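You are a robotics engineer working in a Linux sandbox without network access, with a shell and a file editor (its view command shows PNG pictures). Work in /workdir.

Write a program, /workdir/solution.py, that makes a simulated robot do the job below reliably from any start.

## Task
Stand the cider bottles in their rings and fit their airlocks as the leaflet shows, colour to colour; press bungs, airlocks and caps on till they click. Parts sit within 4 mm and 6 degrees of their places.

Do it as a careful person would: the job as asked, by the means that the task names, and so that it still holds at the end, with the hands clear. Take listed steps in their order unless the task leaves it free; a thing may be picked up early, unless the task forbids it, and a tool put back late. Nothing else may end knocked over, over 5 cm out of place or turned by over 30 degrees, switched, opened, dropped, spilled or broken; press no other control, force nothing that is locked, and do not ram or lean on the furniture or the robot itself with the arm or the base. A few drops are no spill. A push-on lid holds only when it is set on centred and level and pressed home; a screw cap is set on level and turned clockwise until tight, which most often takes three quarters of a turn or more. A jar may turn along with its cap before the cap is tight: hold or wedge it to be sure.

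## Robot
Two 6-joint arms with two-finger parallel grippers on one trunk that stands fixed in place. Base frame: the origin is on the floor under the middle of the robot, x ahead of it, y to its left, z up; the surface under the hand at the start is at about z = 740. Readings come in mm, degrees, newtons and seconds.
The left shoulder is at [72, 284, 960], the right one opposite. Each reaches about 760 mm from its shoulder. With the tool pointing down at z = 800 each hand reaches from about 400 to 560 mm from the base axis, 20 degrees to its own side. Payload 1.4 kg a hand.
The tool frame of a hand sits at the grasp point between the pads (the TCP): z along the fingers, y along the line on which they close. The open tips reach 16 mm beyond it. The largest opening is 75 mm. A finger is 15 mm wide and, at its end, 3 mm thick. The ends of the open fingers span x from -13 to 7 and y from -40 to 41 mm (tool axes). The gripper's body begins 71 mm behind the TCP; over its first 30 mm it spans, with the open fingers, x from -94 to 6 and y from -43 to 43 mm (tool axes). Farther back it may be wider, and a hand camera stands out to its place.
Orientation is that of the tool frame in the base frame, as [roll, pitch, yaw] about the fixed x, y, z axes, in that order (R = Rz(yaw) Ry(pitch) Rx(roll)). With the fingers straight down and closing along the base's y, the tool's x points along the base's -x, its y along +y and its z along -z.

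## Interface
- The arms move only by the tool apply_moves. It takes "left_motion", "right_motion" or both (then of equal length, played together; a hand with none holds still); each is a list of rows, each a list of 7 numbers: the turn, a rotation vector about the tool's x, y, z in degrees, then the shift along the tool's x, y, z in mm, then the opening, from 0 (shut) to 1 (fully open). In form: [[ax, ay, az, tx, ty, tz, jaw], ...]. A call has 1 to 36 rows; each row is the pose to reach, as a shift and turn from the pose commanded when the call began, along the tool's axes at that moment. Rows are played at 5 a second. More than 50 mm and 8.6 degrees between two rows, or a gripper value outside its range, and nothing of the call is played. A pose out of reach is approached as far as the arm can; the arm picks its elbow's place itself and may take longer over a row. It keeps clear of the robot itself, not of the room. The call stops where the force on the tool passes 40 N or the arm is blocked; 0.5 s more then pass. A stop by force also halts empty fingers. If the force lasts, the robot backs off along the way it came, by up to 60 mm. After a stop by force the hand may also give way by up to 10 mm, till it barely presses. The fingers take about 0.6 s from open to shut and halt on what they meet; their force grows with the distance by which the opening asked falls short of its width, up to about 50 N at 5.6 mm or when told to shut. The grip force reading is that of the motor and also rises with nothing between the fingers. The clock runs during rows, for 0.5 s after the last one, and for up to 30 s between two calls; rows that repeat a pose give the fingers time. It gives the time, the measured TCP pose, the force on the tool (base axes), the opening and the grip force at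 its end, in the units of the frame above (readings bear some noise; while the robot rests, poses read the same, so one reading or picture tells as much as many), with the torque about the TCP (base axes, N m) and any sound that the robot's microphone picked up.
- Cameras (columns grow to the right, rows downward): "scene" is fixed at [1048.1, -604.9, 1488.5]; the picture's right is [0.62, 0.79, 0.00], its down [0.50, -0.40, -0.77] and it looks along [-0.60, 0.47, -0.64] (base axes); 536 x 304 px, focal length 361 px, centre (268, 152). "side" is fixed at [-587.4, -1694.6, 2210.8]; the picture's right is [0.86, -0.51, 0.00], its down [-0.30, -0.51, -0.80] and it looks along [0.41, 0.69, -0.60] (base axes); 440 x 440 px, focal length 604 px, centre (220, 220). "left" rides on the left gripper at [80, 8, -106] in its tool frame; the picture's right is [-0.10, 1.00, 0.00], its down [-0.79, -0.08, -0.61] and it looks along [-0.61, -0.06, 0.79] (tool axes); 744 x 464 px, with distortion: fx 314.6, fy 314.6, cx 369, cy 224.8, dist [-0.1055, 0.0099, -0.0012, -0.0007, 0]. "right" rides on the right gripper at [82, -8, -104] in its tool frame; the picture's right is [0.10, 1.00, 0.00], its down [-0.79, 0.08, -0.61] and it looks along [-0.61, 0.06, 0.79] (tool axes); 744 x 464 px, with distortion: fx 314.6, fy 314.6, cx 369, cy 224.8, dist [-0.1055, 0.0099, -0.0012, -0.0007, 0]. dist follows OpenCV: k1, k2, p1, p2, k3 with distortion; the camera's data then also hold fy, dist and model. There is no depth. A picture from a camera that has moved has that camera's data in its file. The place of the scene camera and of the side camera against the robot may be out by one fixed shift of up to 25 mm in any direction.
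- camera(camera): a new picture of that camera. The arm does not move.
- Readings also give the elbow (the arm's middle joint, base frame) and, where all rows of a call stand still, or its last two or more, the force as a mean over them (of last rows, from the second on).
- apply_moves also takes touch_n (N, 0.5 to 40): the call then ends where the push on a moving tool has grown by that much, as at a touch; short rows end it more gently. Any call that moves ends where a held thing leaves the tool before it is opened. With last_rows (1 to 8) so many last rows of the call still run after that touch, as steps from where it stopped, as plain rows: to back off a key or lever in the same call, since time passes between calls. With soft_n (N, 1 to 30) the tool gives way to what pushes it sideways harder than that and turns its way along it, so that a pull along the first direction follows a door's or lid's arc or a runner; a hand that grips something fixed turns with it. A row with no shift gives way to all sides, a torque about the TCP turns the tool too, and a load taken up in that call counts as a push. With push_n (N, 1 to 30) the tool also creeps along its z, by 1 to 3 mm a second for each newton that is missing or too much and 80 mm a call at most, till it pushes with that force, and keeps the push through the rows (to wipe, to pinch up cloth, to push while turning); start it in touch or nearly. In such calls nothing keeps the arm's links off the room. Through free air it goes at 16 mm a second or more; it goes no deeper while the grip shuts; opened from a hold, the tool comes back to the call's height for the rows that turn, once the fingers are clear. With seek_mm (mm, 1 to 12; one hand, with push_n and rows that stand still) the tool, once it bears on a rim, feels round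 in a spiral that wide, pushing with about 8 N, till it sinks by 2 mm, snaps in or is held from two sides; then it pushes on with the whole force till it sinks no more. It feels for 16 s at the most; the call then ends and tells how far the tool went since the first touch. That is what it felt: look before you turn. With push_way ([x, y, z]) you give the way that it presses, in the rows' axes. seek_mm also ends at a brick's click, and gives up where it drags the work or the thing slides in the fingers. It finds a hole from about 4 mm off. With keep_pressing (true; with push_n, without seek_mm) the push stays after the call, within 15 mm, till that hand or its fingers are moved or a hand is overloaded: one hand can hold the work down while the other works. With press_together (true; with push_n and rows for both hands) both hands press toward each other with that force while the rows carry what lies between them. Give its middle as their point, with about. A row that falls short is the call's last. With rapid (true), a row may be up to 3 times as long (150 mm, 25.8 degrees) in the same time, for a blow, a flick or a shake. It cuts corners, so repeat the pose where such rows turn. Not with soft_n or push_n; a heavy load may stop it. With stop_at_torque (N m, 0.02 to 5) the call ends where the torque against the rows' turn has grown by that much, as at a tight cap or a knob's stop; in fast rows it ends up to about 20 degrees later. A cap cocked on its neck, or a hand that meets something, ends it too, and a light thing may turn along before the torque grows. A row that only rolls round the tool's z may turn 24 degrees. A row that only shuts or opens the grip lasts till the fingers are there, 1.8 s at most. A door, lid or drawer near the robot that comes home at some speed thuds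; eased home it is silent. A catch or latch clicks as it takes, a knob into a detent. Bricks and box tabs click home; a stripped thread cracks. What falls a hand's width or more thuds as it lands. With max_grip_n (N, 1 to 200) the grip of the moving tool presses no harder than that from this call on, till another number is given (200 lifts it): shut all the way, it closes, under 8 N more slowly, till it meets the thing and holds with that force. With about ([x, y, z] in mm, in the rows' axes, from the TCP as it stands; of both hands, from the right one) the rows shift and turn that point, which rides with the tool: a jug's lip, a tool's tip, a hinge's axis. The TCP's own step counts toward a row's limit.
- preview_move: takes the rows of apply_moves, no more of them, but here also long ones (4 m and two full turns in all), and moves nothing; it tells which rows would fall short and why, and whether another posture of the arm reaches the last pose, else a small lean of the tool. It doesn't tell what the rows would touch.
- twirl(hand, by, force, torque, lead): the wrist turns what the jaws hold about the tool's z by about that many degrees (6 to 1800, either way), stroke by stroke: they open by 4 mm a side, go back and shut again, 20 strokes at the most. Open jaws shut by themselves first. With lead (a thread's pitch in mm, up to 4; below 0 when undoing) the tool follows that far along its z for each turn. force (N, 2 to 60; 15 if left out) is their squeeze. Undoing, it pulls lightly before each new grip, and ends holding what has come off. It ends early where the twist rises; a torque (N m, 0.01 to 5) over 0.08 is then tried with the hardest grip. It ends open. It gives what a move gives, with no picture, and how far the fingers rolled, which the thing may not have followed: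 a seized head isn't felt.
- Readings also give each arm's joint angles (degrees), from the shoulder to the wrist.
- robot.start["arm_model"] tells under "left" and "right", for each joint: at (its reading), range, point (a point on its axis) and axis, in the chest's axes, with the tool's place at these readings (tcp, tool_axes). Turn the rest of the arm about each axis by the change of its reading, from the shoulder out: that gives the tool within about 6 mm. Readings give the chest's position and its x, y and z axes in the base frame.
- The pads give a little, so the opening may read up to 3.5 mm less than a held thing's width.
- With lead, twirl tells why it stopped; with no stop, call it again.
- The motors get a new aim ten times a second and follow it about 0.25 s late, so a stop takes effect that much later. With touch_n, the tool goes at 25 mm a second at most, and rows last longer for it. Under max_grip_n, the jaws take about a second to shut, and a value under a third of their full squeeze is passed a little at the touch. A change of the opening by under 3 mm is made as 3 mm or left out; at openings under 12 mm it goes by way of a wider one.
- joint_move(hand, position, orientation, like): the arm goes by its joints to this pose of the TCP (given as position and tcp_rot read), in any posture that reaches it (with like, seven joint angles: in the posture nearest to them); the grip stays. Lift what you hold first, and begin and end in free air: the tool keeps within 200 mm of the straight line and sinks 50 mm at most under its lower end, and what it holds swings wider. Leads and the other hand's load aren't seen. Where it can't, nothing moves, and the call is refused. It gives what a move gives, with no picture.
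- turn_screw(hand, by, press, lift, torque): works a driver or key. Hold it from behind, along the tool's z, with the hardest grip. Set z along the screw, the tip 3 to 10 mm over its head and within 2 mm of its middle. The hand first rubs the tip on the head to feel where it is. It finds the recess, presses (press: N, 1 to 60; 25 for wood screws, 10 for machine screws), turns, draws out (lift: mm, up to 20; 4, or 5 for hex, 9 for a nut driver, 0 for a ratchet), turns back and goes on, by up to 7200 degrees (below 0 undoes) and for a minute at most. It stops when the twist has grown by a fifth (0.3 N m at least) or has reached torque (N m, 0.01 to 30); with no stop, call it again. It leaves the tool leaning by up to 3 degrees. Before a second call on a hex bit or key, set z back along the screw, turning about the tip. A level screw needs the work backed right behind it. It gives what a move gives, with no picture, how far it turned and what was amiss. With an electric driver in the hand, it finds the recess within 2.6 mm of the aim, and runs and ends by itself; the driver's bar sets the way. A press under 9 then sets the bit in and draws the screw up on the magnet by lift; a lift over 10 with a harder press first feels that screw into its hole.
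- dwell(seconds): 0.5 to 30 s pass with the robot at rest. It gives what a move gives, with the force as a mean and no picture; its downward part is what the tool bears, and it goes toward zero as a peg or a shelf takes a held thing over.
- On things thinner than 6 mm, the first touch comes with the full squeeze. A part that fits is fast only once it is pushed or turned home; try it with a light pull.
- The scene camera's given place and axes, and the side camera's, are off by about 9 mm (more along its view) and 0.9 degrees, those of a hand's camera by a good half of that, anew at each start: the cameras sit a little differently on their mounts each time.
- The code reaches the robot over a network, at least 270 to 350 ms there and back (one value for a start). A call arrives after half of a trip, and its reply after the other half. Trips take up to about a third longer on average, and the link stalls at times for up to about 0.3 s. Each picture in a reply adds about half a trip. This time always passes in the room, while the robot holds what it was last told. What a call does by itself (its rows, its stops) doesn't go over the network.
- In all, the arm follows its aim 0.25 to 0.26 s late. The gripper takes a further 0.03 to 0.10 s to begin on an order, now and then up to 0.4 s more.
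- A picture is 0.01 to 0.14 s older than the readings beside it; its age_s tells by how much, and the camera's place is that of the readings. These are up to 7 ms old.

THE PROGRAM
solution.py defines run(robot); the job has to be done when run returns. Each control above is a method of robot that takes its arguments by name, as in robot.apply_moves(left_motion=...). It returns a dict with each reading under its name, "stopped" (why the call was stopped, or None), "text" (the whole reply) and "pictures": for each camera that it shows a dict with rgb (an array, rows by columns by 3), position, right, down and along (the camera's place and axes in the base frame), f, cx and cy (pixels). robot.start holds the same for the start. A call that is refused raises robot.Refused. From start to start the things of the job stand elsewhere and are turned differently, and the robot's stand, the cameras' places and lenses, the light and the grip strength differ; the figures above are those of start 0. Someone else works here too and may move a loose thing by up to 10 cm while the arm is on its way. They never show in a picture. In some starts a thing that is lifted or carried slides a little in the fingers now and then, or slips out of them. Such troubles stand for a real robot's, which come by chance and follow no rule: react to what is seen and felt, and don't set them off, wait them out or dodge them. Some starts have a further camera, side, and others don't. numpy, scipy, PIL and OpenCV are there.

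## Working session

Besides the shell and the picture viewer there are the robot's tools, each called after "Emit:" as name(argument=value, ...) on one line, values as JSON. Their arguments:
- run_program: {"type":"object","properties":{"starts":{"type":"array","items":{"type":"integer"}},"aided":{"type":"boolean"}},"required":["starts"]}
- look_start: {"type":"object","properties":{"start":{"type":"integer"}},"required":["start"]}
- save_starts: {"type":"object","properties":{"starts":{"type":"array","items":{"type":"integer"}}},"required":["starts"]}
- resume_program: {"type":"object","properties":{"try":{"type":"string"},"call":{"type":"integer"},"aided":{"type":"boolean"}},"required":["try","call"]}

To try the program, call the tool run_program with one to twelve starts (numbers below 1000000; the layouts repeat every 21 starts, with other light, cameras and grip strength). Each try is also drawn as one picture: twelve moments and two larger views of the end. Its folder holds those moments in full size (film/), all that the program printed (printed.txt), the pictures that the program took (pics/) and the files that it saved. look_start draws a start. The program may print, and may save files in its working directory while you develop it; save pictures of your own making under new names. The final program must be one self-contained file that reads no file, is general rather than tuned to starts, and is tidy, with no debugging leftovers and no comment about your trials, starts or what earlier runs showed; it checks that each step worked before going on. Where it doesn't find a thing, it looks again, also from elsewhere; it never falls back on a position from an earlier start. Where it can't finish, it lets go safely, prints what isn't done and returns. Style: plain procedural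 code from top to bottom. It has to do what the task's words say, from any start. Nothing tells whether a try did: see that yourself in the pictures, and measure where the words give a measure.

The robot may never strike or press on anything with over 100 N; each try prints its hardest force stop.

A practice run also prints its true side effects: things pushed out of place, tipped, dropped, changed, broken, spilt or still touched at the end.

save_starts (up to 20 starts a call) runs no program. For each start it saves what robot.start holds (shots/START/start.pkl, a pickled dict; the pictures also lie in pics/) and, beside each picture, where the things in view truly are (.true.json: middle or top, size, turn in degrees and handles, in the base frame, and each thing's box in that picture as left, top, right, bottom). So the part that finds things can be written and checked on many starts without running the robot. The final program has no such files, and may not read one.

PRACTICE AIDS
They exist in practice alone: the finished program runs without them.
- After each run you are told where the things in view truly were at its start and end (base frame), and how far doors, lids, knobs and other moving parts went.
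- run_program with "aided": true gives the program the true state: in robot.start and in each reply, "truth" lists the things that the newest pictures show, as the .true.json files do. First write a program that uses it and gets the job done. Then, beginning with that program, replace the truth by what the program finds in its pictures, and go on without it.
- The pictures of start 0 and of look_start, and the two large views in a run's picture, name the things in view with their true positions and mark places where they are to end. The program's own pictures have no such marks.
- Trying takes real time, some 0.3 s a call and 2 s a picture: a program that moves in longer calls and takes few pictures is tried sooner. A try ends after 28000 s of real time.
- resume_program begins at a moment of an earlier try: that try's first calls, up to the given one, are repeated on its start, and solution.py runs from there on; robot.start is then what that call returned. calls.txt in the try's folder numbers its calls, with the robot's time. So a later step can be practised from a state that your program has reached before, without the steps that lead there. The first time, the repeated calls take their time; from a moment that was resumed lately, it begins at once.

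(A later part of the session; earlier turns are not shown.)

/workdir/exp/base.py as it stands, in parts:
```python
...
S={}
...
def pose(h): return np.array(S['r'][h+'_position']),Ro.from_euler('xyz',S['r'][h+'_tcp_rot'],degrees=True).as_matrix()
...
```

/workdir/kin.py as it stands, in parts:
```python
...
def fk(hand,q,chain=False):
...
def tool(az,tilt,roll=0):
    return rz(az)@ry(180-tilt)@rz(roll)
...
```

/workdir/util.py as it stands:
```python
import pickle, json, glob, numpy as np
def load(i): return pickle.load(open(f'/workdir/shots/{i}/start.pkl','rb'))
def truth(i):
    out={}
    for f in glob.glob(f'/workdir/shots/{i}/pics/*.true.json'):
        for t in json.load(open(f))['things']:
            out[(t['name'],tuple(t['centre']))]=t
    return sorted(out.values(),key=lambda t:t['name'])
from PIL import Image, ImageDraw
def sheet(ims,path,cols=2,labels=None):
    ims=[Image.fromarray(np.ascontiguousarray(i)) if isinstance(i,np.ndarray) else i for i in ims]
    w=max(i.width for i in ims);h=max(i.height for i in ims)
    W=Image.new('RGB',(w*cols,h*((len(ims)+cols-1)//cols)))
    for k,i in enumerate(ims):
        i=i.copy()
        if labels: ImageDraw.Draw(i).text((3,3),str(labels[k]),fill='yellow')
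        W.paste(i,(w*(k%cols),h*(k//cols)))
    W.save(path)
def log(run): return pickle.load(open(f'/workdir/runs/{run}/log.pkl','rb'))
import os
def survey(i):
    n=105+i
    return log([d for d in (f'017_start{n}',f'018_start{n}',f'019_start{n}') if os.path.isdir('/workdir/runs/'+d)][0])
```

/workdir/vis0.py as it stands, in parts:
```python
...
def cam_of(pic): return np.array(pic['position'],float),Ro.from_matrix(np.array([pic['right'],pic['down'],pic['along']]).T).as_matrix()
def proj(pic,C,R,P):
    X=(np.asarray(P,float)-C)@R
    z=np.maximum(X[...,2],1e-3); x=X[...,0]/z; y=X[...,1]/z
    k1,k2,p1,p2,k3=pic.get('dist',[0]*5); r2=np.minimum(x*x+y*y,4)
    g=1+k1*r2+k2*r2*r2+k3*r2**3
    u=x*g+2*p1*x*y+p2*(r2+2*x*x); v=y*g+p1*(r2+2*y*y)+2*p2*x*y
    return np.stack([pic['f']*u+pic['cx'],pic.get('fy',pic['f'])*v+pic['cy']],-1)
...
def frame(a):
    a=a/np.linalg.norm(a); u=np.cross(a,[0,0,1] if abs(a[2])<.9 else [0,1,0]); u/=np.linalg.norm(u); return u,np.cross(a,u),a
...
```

View /workdir/view/a.png

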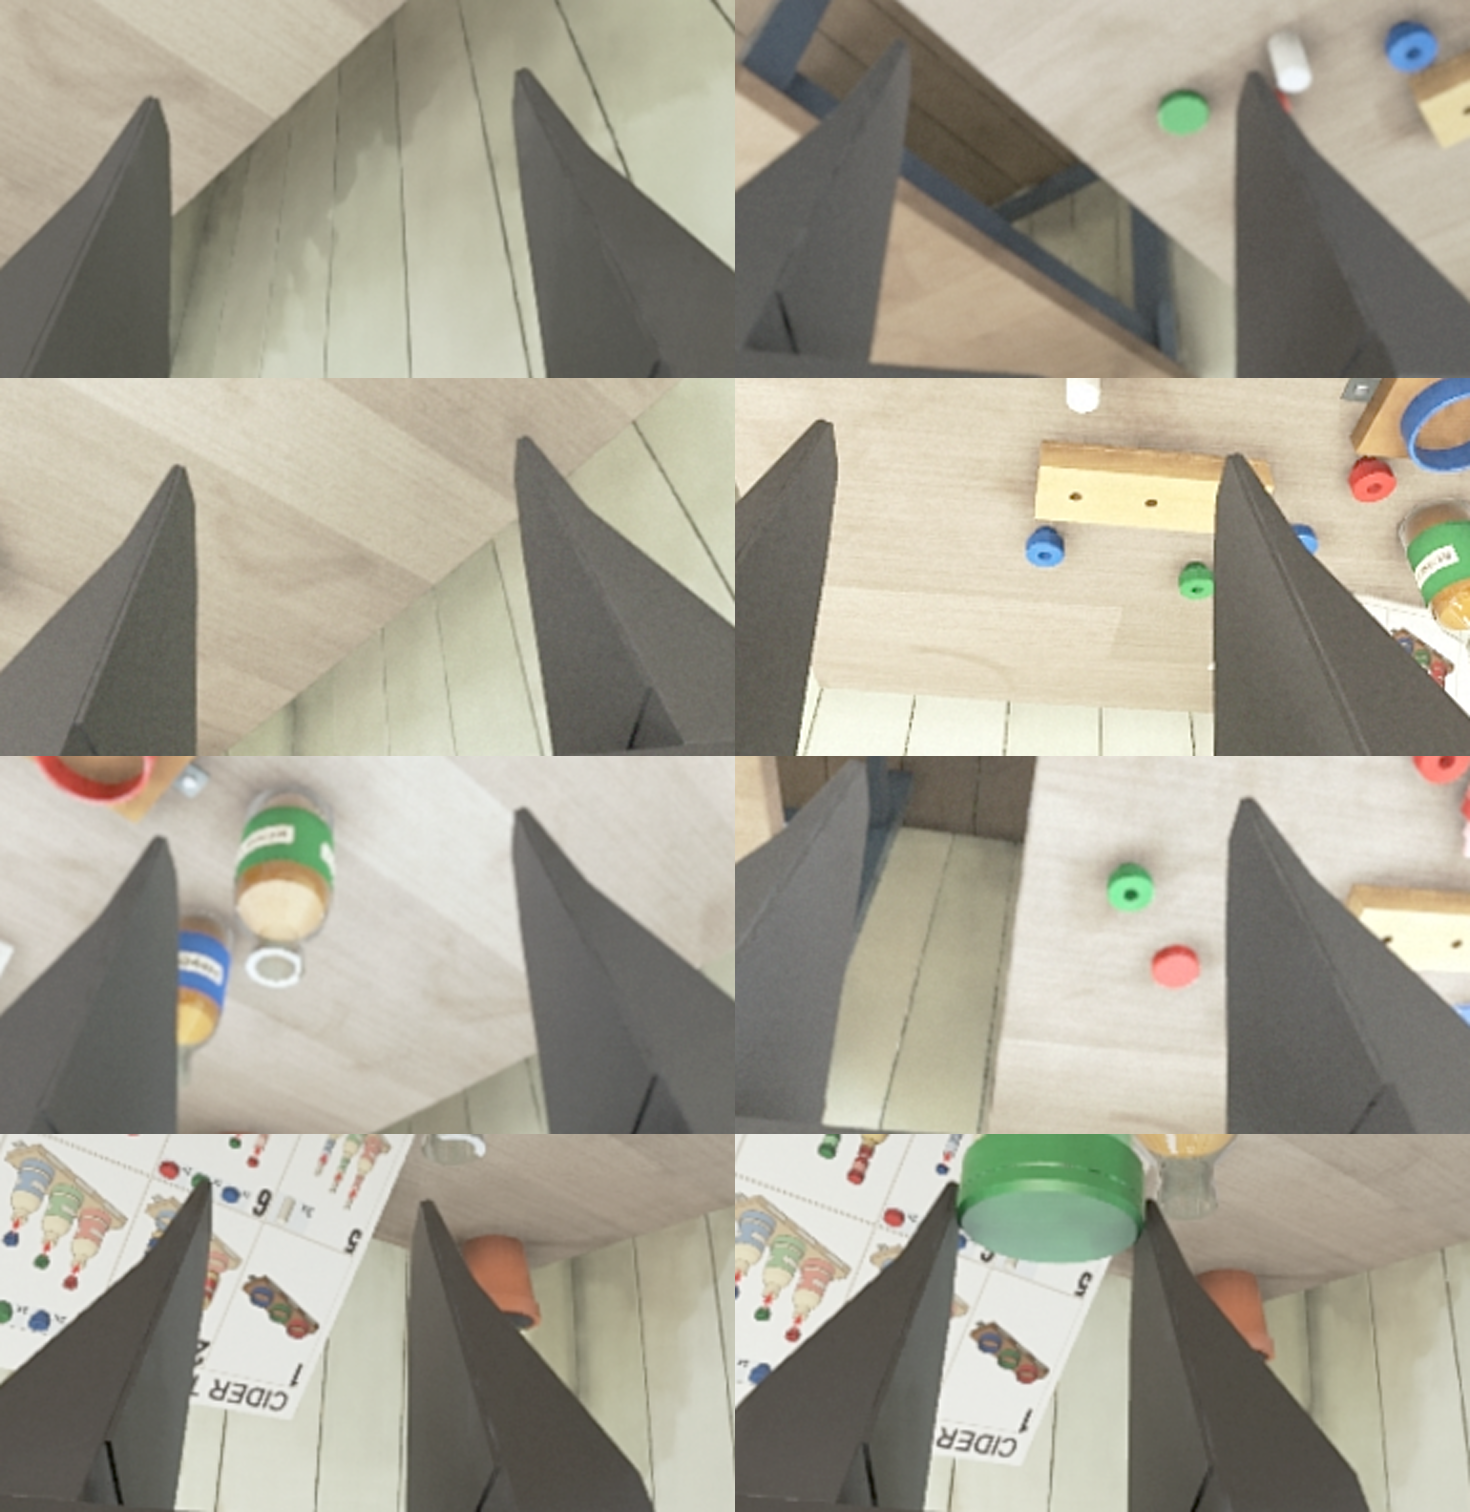

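```bash
cd /workdir; mkdir -p src; cat > an7.py <<'E'
import numpy as np, cv2
from scipy.optimize import least_squares
from scipy.sparse import lil_matrix
from scipy.spatial.transform import Rotation as Ro
from util import *
from vis0 import proj, cam_of
np.set_printoptions(precision=2,suppress=True,linewidth=170)
# polyline: inner sloping edge -> tip -> outer edge
V0=np.array([[-26,0,-10],[-6,0,14],[6,0,15.5],[6,1.5,15.5],[6,6.5,-12],[6,15,-35]],float)
inst=[]
def mount(l):
    h=l['hand']; p=np.array(l['r'][h+'_position']); R=Ro.from_euler('xyz',l['r'][h+'_tcp_rot'],degrees=True).as_matrix()
    C,Rc=cam_of(l['pic']); return R.T@(C-p),R.T@Rc
for i in range(21):
    L=survey(i)
    for h in ('left','right'):
        ls=[l for l in L if l['hand']==h]
        im=np.mean([l['pic']['rgb'].astype(np.float32).mean(2) for l in ls],0)
        ms=[mount(l) for l in ls]
        inst.append(dict(h=h,im=im,pic=ls[0]['pic'],C=np.mean([m[0] for m in ms],0),R=Ro.from_matrix([m[1] for m in ms]).mean().as_matrix(),w=np.mean([l['r'][h+'_gripper_width'] for l in ls])))
for h in ('left','right'):
    I=[a for a in inst if a['h']==h]; print(h,np.mean([a['C'] for a in I],0),np.std([a['C'] for a in I],0),Ro.from_matrix(I[0]['R']).as_rotvec(degrees=True),I[0]['w'])
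T=[(0,np.linspace(.1,.9,8)),(1,np.linspace(.3,.7,3)),(2,np.array([.5])),(3,np.linspace(.15,.85,8)),(4,np.linspace(.15,.85,6))]
def pts(V,w,sg):
    P=np.concatenate([V[k]+t[:,None]*(V[k+1]-V[k]) for k,t in T]); D=np.concatenate([np.tile(V[k+1]-V[k],(len(t),1)) for k,t in T])
    return (P+[0,w/2,0])*[1,sg,1],D*[1,sg,1]
def cam(a,x): return a['C']+x[:3],Ro.from_rotvec(np.radians(x[3:6])).as_matrix()@a['R']
def un(a,x,V):
    U=[];N=[]
    for sg in (1,-1):
        P,D=pts(V,a['w'],sg); C,R=cam(a,x); u=proj(a['pic'],C,R,P); t=proj(a['pic'],C,R,P+.01*D)-u; t/=np.linalg.norm(t,axis=1,keepdims=True)
        U.append(u);N.append(np.c_[t[:,1],-t[:,0]]*sg)
    return np.concatenate(U),np.concatenate(N)
def samp(im,G): return cv2.remap(im,G[...,0].astype(np.float32),G[...,1].astype(np.float32),cv2.INTER_LINEAR)
X=np.zeros((42,6)); V=V0.copy()
for k,a in enumerate(inst):
    best=None
    for dx in range(-14,15,2):
      for dy in range(-14,15,2):
        for dz in range(-12,13,3):
            x=np.r_[dx,dy,dz,0,0,0.] 
            if dx==-14 and dy==-14 and dz==-12: P=np.concatenate([pts(V,a['w'],s)[0] for s in (1,-1)]); N=un(a,np.zeros(6),V)[1]
            u=proj(a['pic'],a['C']+x[:3],a['R'],P)
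            s=np.clip(samp(a['im'],(u+3*N)[None])-samp(a['im'],(u-3*N)[None]),0,60).mean()
            if best is None or s>best[0]: best=(s,x)
    X[k]=best[1]
def build(v):
    V=V0.copy(); V[0,0]=v[0]; V[1,0]=v[1]; V[2,2]=V[3,2]=v[2]; V[3,1]=v[3]; V[4,1:]=v[4:6]; V[5,1]=v[6]; V[2:,0]=v[7]; V[1,2]=v[8]; V[2,1]=v[9]; return V
v0=np.array([-26,-6,15.5,1.5,6.5,-12,15,6,14,0]); v=v0.copy()
for span in (7,4,3,2):
    obs=[]
    for a,x in zip(inst,X):
        u,n=un(a,x,build(v)); s=np.arange(-span-3,span+3.01,.25); pr=samp(a['im'],u[:,None]+s[None,:,None]*n[:,None])
        d=np.maximum(np.diff(pr,axis=1),0); sm=cv2.GaussianBlur(d,(13,1),3); k=sm[:,12:-12].argmax(1)+12; sc=(s[1:]+s[:-1])/2
        w=d*(abs(sc[None]-sc[k][:,None])<2.1); o=(w*sc).sum(1)/(w.sum(1)+1e-6); obs.append((u+o[:,None]*n,n))
    def f(z):
        V=build(z[:10]); X=z[10:].reshape(42,6)
        return np.concatenate([np.r_[((un(a,x,V)[0]-U)*n).sum(1)/.4,x[:3]/4,x[3:]/.4] for a,x,(U,n) in zip(inst,X,obs)]+[(z[:10]-v0)/3])
    m=len(obs[0][0])+6; S=lil_matrix((42*m+10,10+252)); S[:,:10]=1
    for k in range(42): S[k*m:(k+1)*m,10+6*k:16+6*k]=1
    r=least_squares(f,np.r_[v,X.ravel()],jac_sparsity=S,loss='soft_l1',max_nfev=25,x_scale='jac'); v=r.x[:10]; X=r.x[10:].reshape(42,6)
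    res=r.fun[:-10].reshape(42,m)[:,:-6]*.4; print(span,v,res.std())
print(res.mean(0)); print(X.mean(0),X.std(0)); print(build(v)); print(X[:6])
E
time python an7.py
```

```text
left [  79.23    7.72 -107.29] [0.36 0.32 0.23] [-28.37 -31.43  91.75] 74.9
right [  79.42   -7.8  -106.49] [0.42 0.52 0.27] [-30.48 -27.76  81.11] 74.9
7 [-26.3   -6.09  14.38   2.55   7.3  -12.41  16.72   5.78  15.42  -0.17] 0.26288723796995234
4 [-25.86  -6.19  14.04   2.5    7.23 -12.76  16.54   5.79  14.8   -0.2 ] 0.14127077280815573
3 [-25.92  -6.15  14.02   2.51   7.24 -12.73  16.55   5.79  14.81  -0.21] 0.13919463928376113
2 [-25.91  -6.15  14.02   2.51   7.24 -12.73  16.55   5.79  14.81  -0.21] 0.1390523355096023
[ 0.29  0.05 -0.14 -0.26 -0.17 -0.06  0.09  0.18 -0.    0.01  0.01  0.    0.02 -0.01 -0.01 -0.   -0.02  0.   -0.01 -0.01 -0.01 -0.01 -0.01 -0.   -0.    0.01  0.33  0.09
 -0.13 -0.22 -0.15 -0.03  0.05  0.19 -0.   -0.03  0.01 -0.   -0.   -0.    0.01  0.01  0.    0.    0.    0.02  0.01  0.01 -0.    0.01 -0.01 -0.01]
[-0.41 -0.3   0.46 -0.04  0.02 -0.02] [4.73 3.31 5.17 0.24 0.24 0.25]
[[-25.91   0.   -10.  ]
 [ -6.15   0.    14.81]
 [  5.79  -0.21  14.02]
 [  5.79   2.51  14.02]
 [  5.79   7.24 -12.73]
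 [  5.79  16.55 -35.  ]]
[[-0.13  0.29  6.68  0.21  0.19 -0.25]
 [-1.36 -0.45 -3.39  0.26  0.29 -0.08]
 [ 4.   -3.44 -3.34 -0.15  0.31 -0.06]
 [-9.85  8.68 14.79 -0.22 -0.1  -0.03]
 [-2.69  1.41 -1.41 -0.06  0.18 -0.09]
 [ 0.44 -1.73 -3.3  -0.08  0.09 -0.11]]
real	0m23.296s
user	0m22.465s
sys	0m0.362s
```

```bash
cd /workdir; cat > src/1_model.py <<'E'
"""Stand the cider bottles in their rings and fit bungs, airlocks, floats and caps to them.

The hand cameras match outlines of known shapes; one Kalman filter keeps the poses of all things
together with the errors of both arms and cameras.  Units: mm, degrees, newtons; base frame.
"""
from types import SimpleNamespace as Record

import cv2
import numpy as np

X, Y, Z = np.eye(3)
TABLE = 740.0
TRAY = TABLE + 20
COLOURS = ("red", "green", "blue")
world = Record()


# ---------------------------------------------------------------- geometry

def turn(vector):
    """Rotation matrix of a rotation vector."""
    return cv2.Rodrigues(np.radians(np.asarray(vector, float)))[0]


def angles(R):
    """Rotation vector of a rotation matrix."""
    return np.degrees(cv2.Rodrigues(np.ascontiguousarray(R))[0].ravel())


def norm(v):
    return np.sqrt((v * v).sum(-1))


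def unit(v):
    return v / (norm(v)[..., None] + 1e-12)


def heading(v):
    return np.degrees(np.arctan2(v[..., 1], v[..., 0]))


def level(angle):
    """Horizontal unit vector(s) with this heading."""
    a = np.radians(angle)
    return np.stack([np.cos(a), np.sin(a), 0 * a], -1)


def wrap(angle):
    return (angle + 180) % 360 - 180


def between(a, b):
    return np.degrees(np.arccos(np.clip(unit(a) @ unit(b), -1, 1)))


def compose(a, b):
    """Pose b, given in the frame of pose a, in a's parent frame; a pose is (position, rotation)."""
    return a[0] + a[1] @ b[0], a[1] @ b[1]


def invert(a):
    return -a[1].T @ a[0], a[1].T


def aimed(azimuth, tilt):
    """Tool rotation(s) with level jaws, the fingers leaning from straight down towards the azimuth."""
    t = np.radians(tilt)[..., None]
    ahead = level(azimuth)
    along, across = ahead * np.sin(t) - Z * np.cos(t), level(azimuth + 90) + 0 * t
    return np.stack([np.cross(across, along), across, along], -1)


def lying(yaw):
    """Rotation of a thing on its side whose foot points along this heading."""
    return turn(Z * yaw) @ turn(Y * -90)


# ---------------------------------------------------------------- arm

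LINKS = np.array([[20, 0, 0], [0, 0, 264], [-60, 0, 245], [0, 0, 74], [0, 0, 0], [44, 0, 166.3]])
AXES = np.array([Z, Y, Y, Y, X, Z])
LIMITS = np.array([[-140, -85, 21, -85, -85, -115], [140, 115, 170, 85, 85, 115]])
MASSES = ((1.4, 1, 0.5), (1.0, 2, 0.5), (0.45, 2, 1), (0.4, 3, 1), (0.9, 5, 0.4))  # kg, link, share of it
COMPLIANCE = np.array([0.15, 0.15, 0.16, 3.8, 3.8, 3.8])  # degrees per N m

# An arm's errors: joint offsets, passing joint play, sag per N m, camera shift and turn, edge bias (px).
OFFSET, PLAY, SAG, MOUNT, BIAS, ERRORS = slice(0, 6), slice(6, 12), slice(12, 18), slice(18, 24), 24, 25
ERROR_MEAN = np.r_[np.zeros(12), 0, 0.05, 0.08, 0.1, 0.1, 0, np.zeros(7)]
ERROR_SIGMA = np.r_[[1.5] * 6, [0.15] * 6, 0, 0.05, 0.08, 0.2, 0.2, 0.1, 5, 5, 5, 0.4, 0.4, 0.4, 0.3]


def chain(arm, q):
    """Joint origins (then the TCP), joint axes and the tool's rotation at joint angles q."""
    points, axes, R = [arm.base], [], np.eye(3)
    for angle, axis, link in zip(q, AXES, LINKS):
        axes.append(R @ axis)
        R = R @ turn(axis * angle)
        points.append(points[-1] + R @ link)
    return np.array(points), np.array(axes), R


def forward(arm, q):
    points, _, R = chain(arm, q)
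    return points[-1], R


def inverse(arm, p, R):
    """Joint angles for tool pose(s); out of reach, the elbow's angle falls below its limit."""
    wrist = p - R @ LINKS[5] - arm.base
    yaw = heading(wrist)
    ahead, left = (np.einsum("...i,...ij->...j", level(yaw + a), R) for a in (0, 90))
    bend = np.arcsin(np.clip(-left[..., 2], -1, 1))
    pitch = np.arctan2(ahead[..., 2], R[..., 2, 2]) % (2 * np.pi)
    roll = np.arctan2(left[..., 0], left[..., 1])
    out = norm(wrist[..., :2]) - LINKS[0, 0] - LINKS[3, 2] * np.sin(pitch)
    up = wrist[..., 2] - LINKS[3, 2] * np.cos(pitch)
    upper, fore = norm(LINKS[1]), norm(LINKS[2])
    fold = np.arccos(np.clip((out ** 2 + up ** 2 - upper ** 2 - fore ** 2) / (2 * upper * fore), -1, 1))
    shoulder = np.arctan2(out, up) - np.arctan2(fore * np.sin(fold), upper + fore * np.cos(fold))
    elbow = fold - np.arctan2(LINKS[2, 0], LINKS[2, 2])
    return np.degrees(np.stack([np.radians(yaw), shoulder, elbow, pitch - shoulder - elbow, bend, roll], -1))


def jacobian(arm, q, point):
    """Shift of a point on the tool (mm) and its turn (degrees) for each degree of each joint."""
    points, axes, _ = chain(arm, q)
    return np.hstack([np.radians(np.cross(axes, point - points[:6])), axes]).T


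def weight_torques(arm, q):
    points, axes, _ = chain(arm, q)
    torques = np.zeros(6)
    for mass, link, share in MASSES:
        centre = points[link] + share * (points[link + 1] - points[link])
        lever = centre - points[:link + 1]
        torques[:link + 1] += mass * 0.00981 * (lever[:, 0] * axes[:link + 1, 1] - lever[:, 1] * axes[:link + 1, 0])
    return torques


def joint_error(arm, q):
    """How far the joints truly stand from their readings q."""
    return arm.errors[OFFSET] + arm.errors[PLAY] + arm.errors[SAG] * weight_torques(arm, q)


def true_pose(arm, q):
    return forward(arm, q + joint_error(arm, q))


# ---------------------------------------------------------------- shapes

def lathe(*profile):
    """Corner points of a convex piece with these (height, radius) rings."""
    return np.concatenate([r * level(np.arange(0, 360, 10.0)) + h * Z for h, r in profile])


def block(xs, ys, zs):
    return np.array([[x, y, z] for x in xs for y in ys for z in zs], float)


# Convex pieces from the foot up, each with whether it bears the thing's colour.
PIECES = {
    "ring": [(lathe((0, 37.5), (20, 37.5)), True), (lathe((20, 34.5)), False)],
    "bottle": [(lathe((0, 31), (20, 33)), False), (lathe((20, 33.3), (80, 33.3)), True),
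               (lathe((80, 33.3), (100, 33), (122, 16)), False), (lathe((122, 16), (145, 17)), False)],
    "bung": [(lathe((0, 10), (3, 11.5), (12, 11.5)), True), (lathe((12, 17), (25, 17), (26, 16)), True)],
    "airlock": [(lathe((0, 3), (3, 4.5), (15, 4.5)), True), (lathe((15, 8.5), (29, 8.5)), True),
                (lathe((29, 12), (33, 17), (46, 17), (82, 16.8)), True)],
    "float": [(lathe((0, 11), (42, 11), (44, 9.5)), True)],
    "cap": [(lathe((0, 20), (12.5, 20), (14, 18.5)), True)],
    "rack": [(block((-90, 90), (-30, 30), (0, 30)), True)],
}
# Cylinders (radius, from, to) that enclose each round thing.
CYLINDERS = {
    "ring": [(37.5, 0, 20)], "bottle": [(33, 0, 108), (25, 108, 118), (17, 118, 145)],
    "bung": [(11.5, 0, 12), (17, 12, 26)], "airlock": [(4.5, 0, 15), (8.5, 15, 29), (17, 29, 82)],
    "float": [(11, 0, 44)], "cap": [(20, 0, 14)],
}
LENGTH = {kind: pieces[-1][2] for kind, pieces in CYLINDERS.items()}
RADIUS = {kind: max(piece[0] for piece in pieces) for kind, pieces in CYLINDERS.items()}
SEAT = {"bottle": 0, "bung": 133, "airlock": 143, "float": 177, "cap": 216}  # height of each foot in a stack

# One finger in the tool frame, y from its pad: the outline near its tip, and its whole body.
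FINGER_EDGE = np.array([[-25.9, 0, -10], [-6.15, 0, 14.8], [5.8, -0.2, 14], [5.8, 2.5, 14],
                        [5.8, 7.25, -12.7], [5.8, 16.55, -35]])
FINGER_BODY = np.vstack([FINGER_EDGE, block((6, -58), (0, 24), (-52, -70))])
PALM = block((6, -96), (-46, 46), (-68, -100))


def finger(points, width, side):
    return (points + Y * width / 2) * [1, side, 1]
E
python - <<'E'
import sys; sys.path.insert(0,'/workdir')
exec(open('/workdir/src/1_model.py').read())
import kin, time
rng=np.random.default_rng(0)
for h,s in (('left',1),('right',-1)):
    arm=Record(base=np.array([60,300*s,960.]))
    for k in range(3):
        q=rng.uniform([-50,0,30,-60,-60,-110],[50,90,120,80,60,110])
        p,R=forward(arm,q); p2,R2=kin.fk(h,np.array([-s*q[0],q[1],q[2],q[3],90-s*q[4],-s*q[5]]))
        print(abs(p-p2).max(),abs(R-R2).max(),abs(inverse(arm,p,R)-q).max(),weight_torques(arm,q).round(2))
print(abs(aimed(np.float64(30),np.float64(20))-kin.tool(30,20)).max(),aimed(np.zeros(4),np.zeros(4)).shape, aimed(30,20).shape, lying(30)@Z)
t=time.time(); [true_pose(Record(base=arm.base,errors=ERROR_MEAN),q) for _ in range(1000)]; print(time.time()-t)
E
cat exp/e8.py 2>/dev/null | head -40; ls exp
```

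```text
0.0 0.0 2.984279490192421e-13 [0.   7.56 3.89 0.01 0.24 0.  ]
0.0 0.0 1.4210854715202004e-14 [ 0.   11.63  3.49 -0.72 -0.39 -0.11]
1.1368683772161603e-13 1.1102230246251565e-16 1.4210854715202004e-14 [ 0.    7.32  6.85  1.31  0.17 -0.07]
0.0 1.1102230246251565e-16 7.815970093361102e-14 [ 0.   11.    5.49  0.83  0.11 -0.08]
5.684341886080802e-14 2.220446049250313e-16 5.684341886080802e-14 [ 0.    7.33  2.27 -1.27 -0.09  0.1 ]
2.2737367544323206e-13 1.1102230246251565e-16 1.4210854715202004e-14 [ 0.   11.39  6.27  1.29 -0.06  0.09]
1.6653345369377348e-16 (4, 3, 3) (3, 3) [-8.66025404e-01 -5.00000000e-01  6.12323400e-17]
0.17278218269348145
def run(robot):
    begin(robot); h='right'; n='green airlock'
    R=tool(29,23); c=np.array([501,-51,945.]); g=c+Z(20)
    go(h,g+Z(70)-rz(29)@[30,0,0],R,far=True); snap(h,'above'); go(h,g+Z(30),R); go(h,g,R); snap(h,'at'); say(h,'at',n)
    grip(h,0,max_grip_n=35); say(h,'shut',n)
    press2(h,0,[n]); snap(h,'pressed')
    grip(h,1); say(h,'open',n); go(h,g+Z(60),R); snap(h,'done')
    n='airlock float'; R=tool(-20,25); g=np.array([488,-501,740+36.])
    go(h,g+Z(200),R,far=True); go(h,g+Z(50),R); snap(h,'pre'); go(h,g,R); snap(h,'at'); say(h,'at',n)
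    grip(h,0,max_grip_n=12); say(h,'shut',n); go(h,g+Z(60),R,0); snap(h,'held'); say(h,'lift',n)
    p,Rt=true_of(h,*pose(h)); off=Rt.T@(np.array(th(n,p)[0])-p); print(off)
    go(h,np.array([430,-400,1030.]),R,0,far=True)
    R=tool(29,25); r=c+Z(41+22)-R@off
    go(h,r+Z(15),R,0,far=True); snap(h,'over'); say(h,'over',n); r[:2]+=c[:2]-th(n,r)[0][:2]
    for z in (4,-5,-12,-18):
        go(h,r+Z(z),R,0); say(h,z,n)
    snap(h,'in'); grip(h,.6); say(h,'open',n); go(h,r+Z(40),R,.6); snap(h,'done'); say(h,'done',n)
    n='green airlock cap'; R=tool(-34,27); g=np.array([495,-595,743.])-R@[6,0,16]+rz(-34)@[2,0,0]
    go(h,np.array([430,-450,1030.]),R,far=True); go(h,g+Z(50),R,far=True); snap(h,'pre'); go(h,g,R); snap(h,'at'); say(h,'at',n)
    grip(h,0,max_grip_n=12); say(h,'shut',n); go(h,g+Z(60),R,0); snap(h,'held'); say(h,'lift',n)
    p,Rt=true_of(h,*pose(h)); off=Rt.T@(np.array(th(n,p)[0])-p); print(off)
    go(h,np.array([430,-400,1030.]),tool(-20,27),0,far=True)
    R=tool(29,27); r=c+Z(41+7)-R@off
    go(h,r+Z(15),R,0,far=True); snap(h,'over'); say(h,'over',n); r[:2]+=c[:2]-th(n,r)[0][:2]
    for z in (3,-3,-6,-9,-12):
        go(h,r+Z(z),R,0,fix=z>0); say(h,z,n)
    snap(h,'in'); grip(h,1); say(h,'open',n); go(h,r+Z(40),R); snap(h,'done'); say(h,'done',n)
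    g=np.array(th(n)[0])+Z(7)-R@[6,0,16]; grip(h,0.1); go(h,g+Z(5),R,0.1); go(h,g,R,.1,fix=0); say(h,'touch',n)
    press2(h,.1,[n],np.array([6,0,16.])); go(h,g+Z(40),R,.1); grip(h,1); snap(h,'end'); say(h,'end',n)
    dump()
base.py
cal.py
e1.py
e10.py
e11.py
e2.py
e3.py
e4.py
e5.py
e6.py
e7.py
e8.py
e9.py
```

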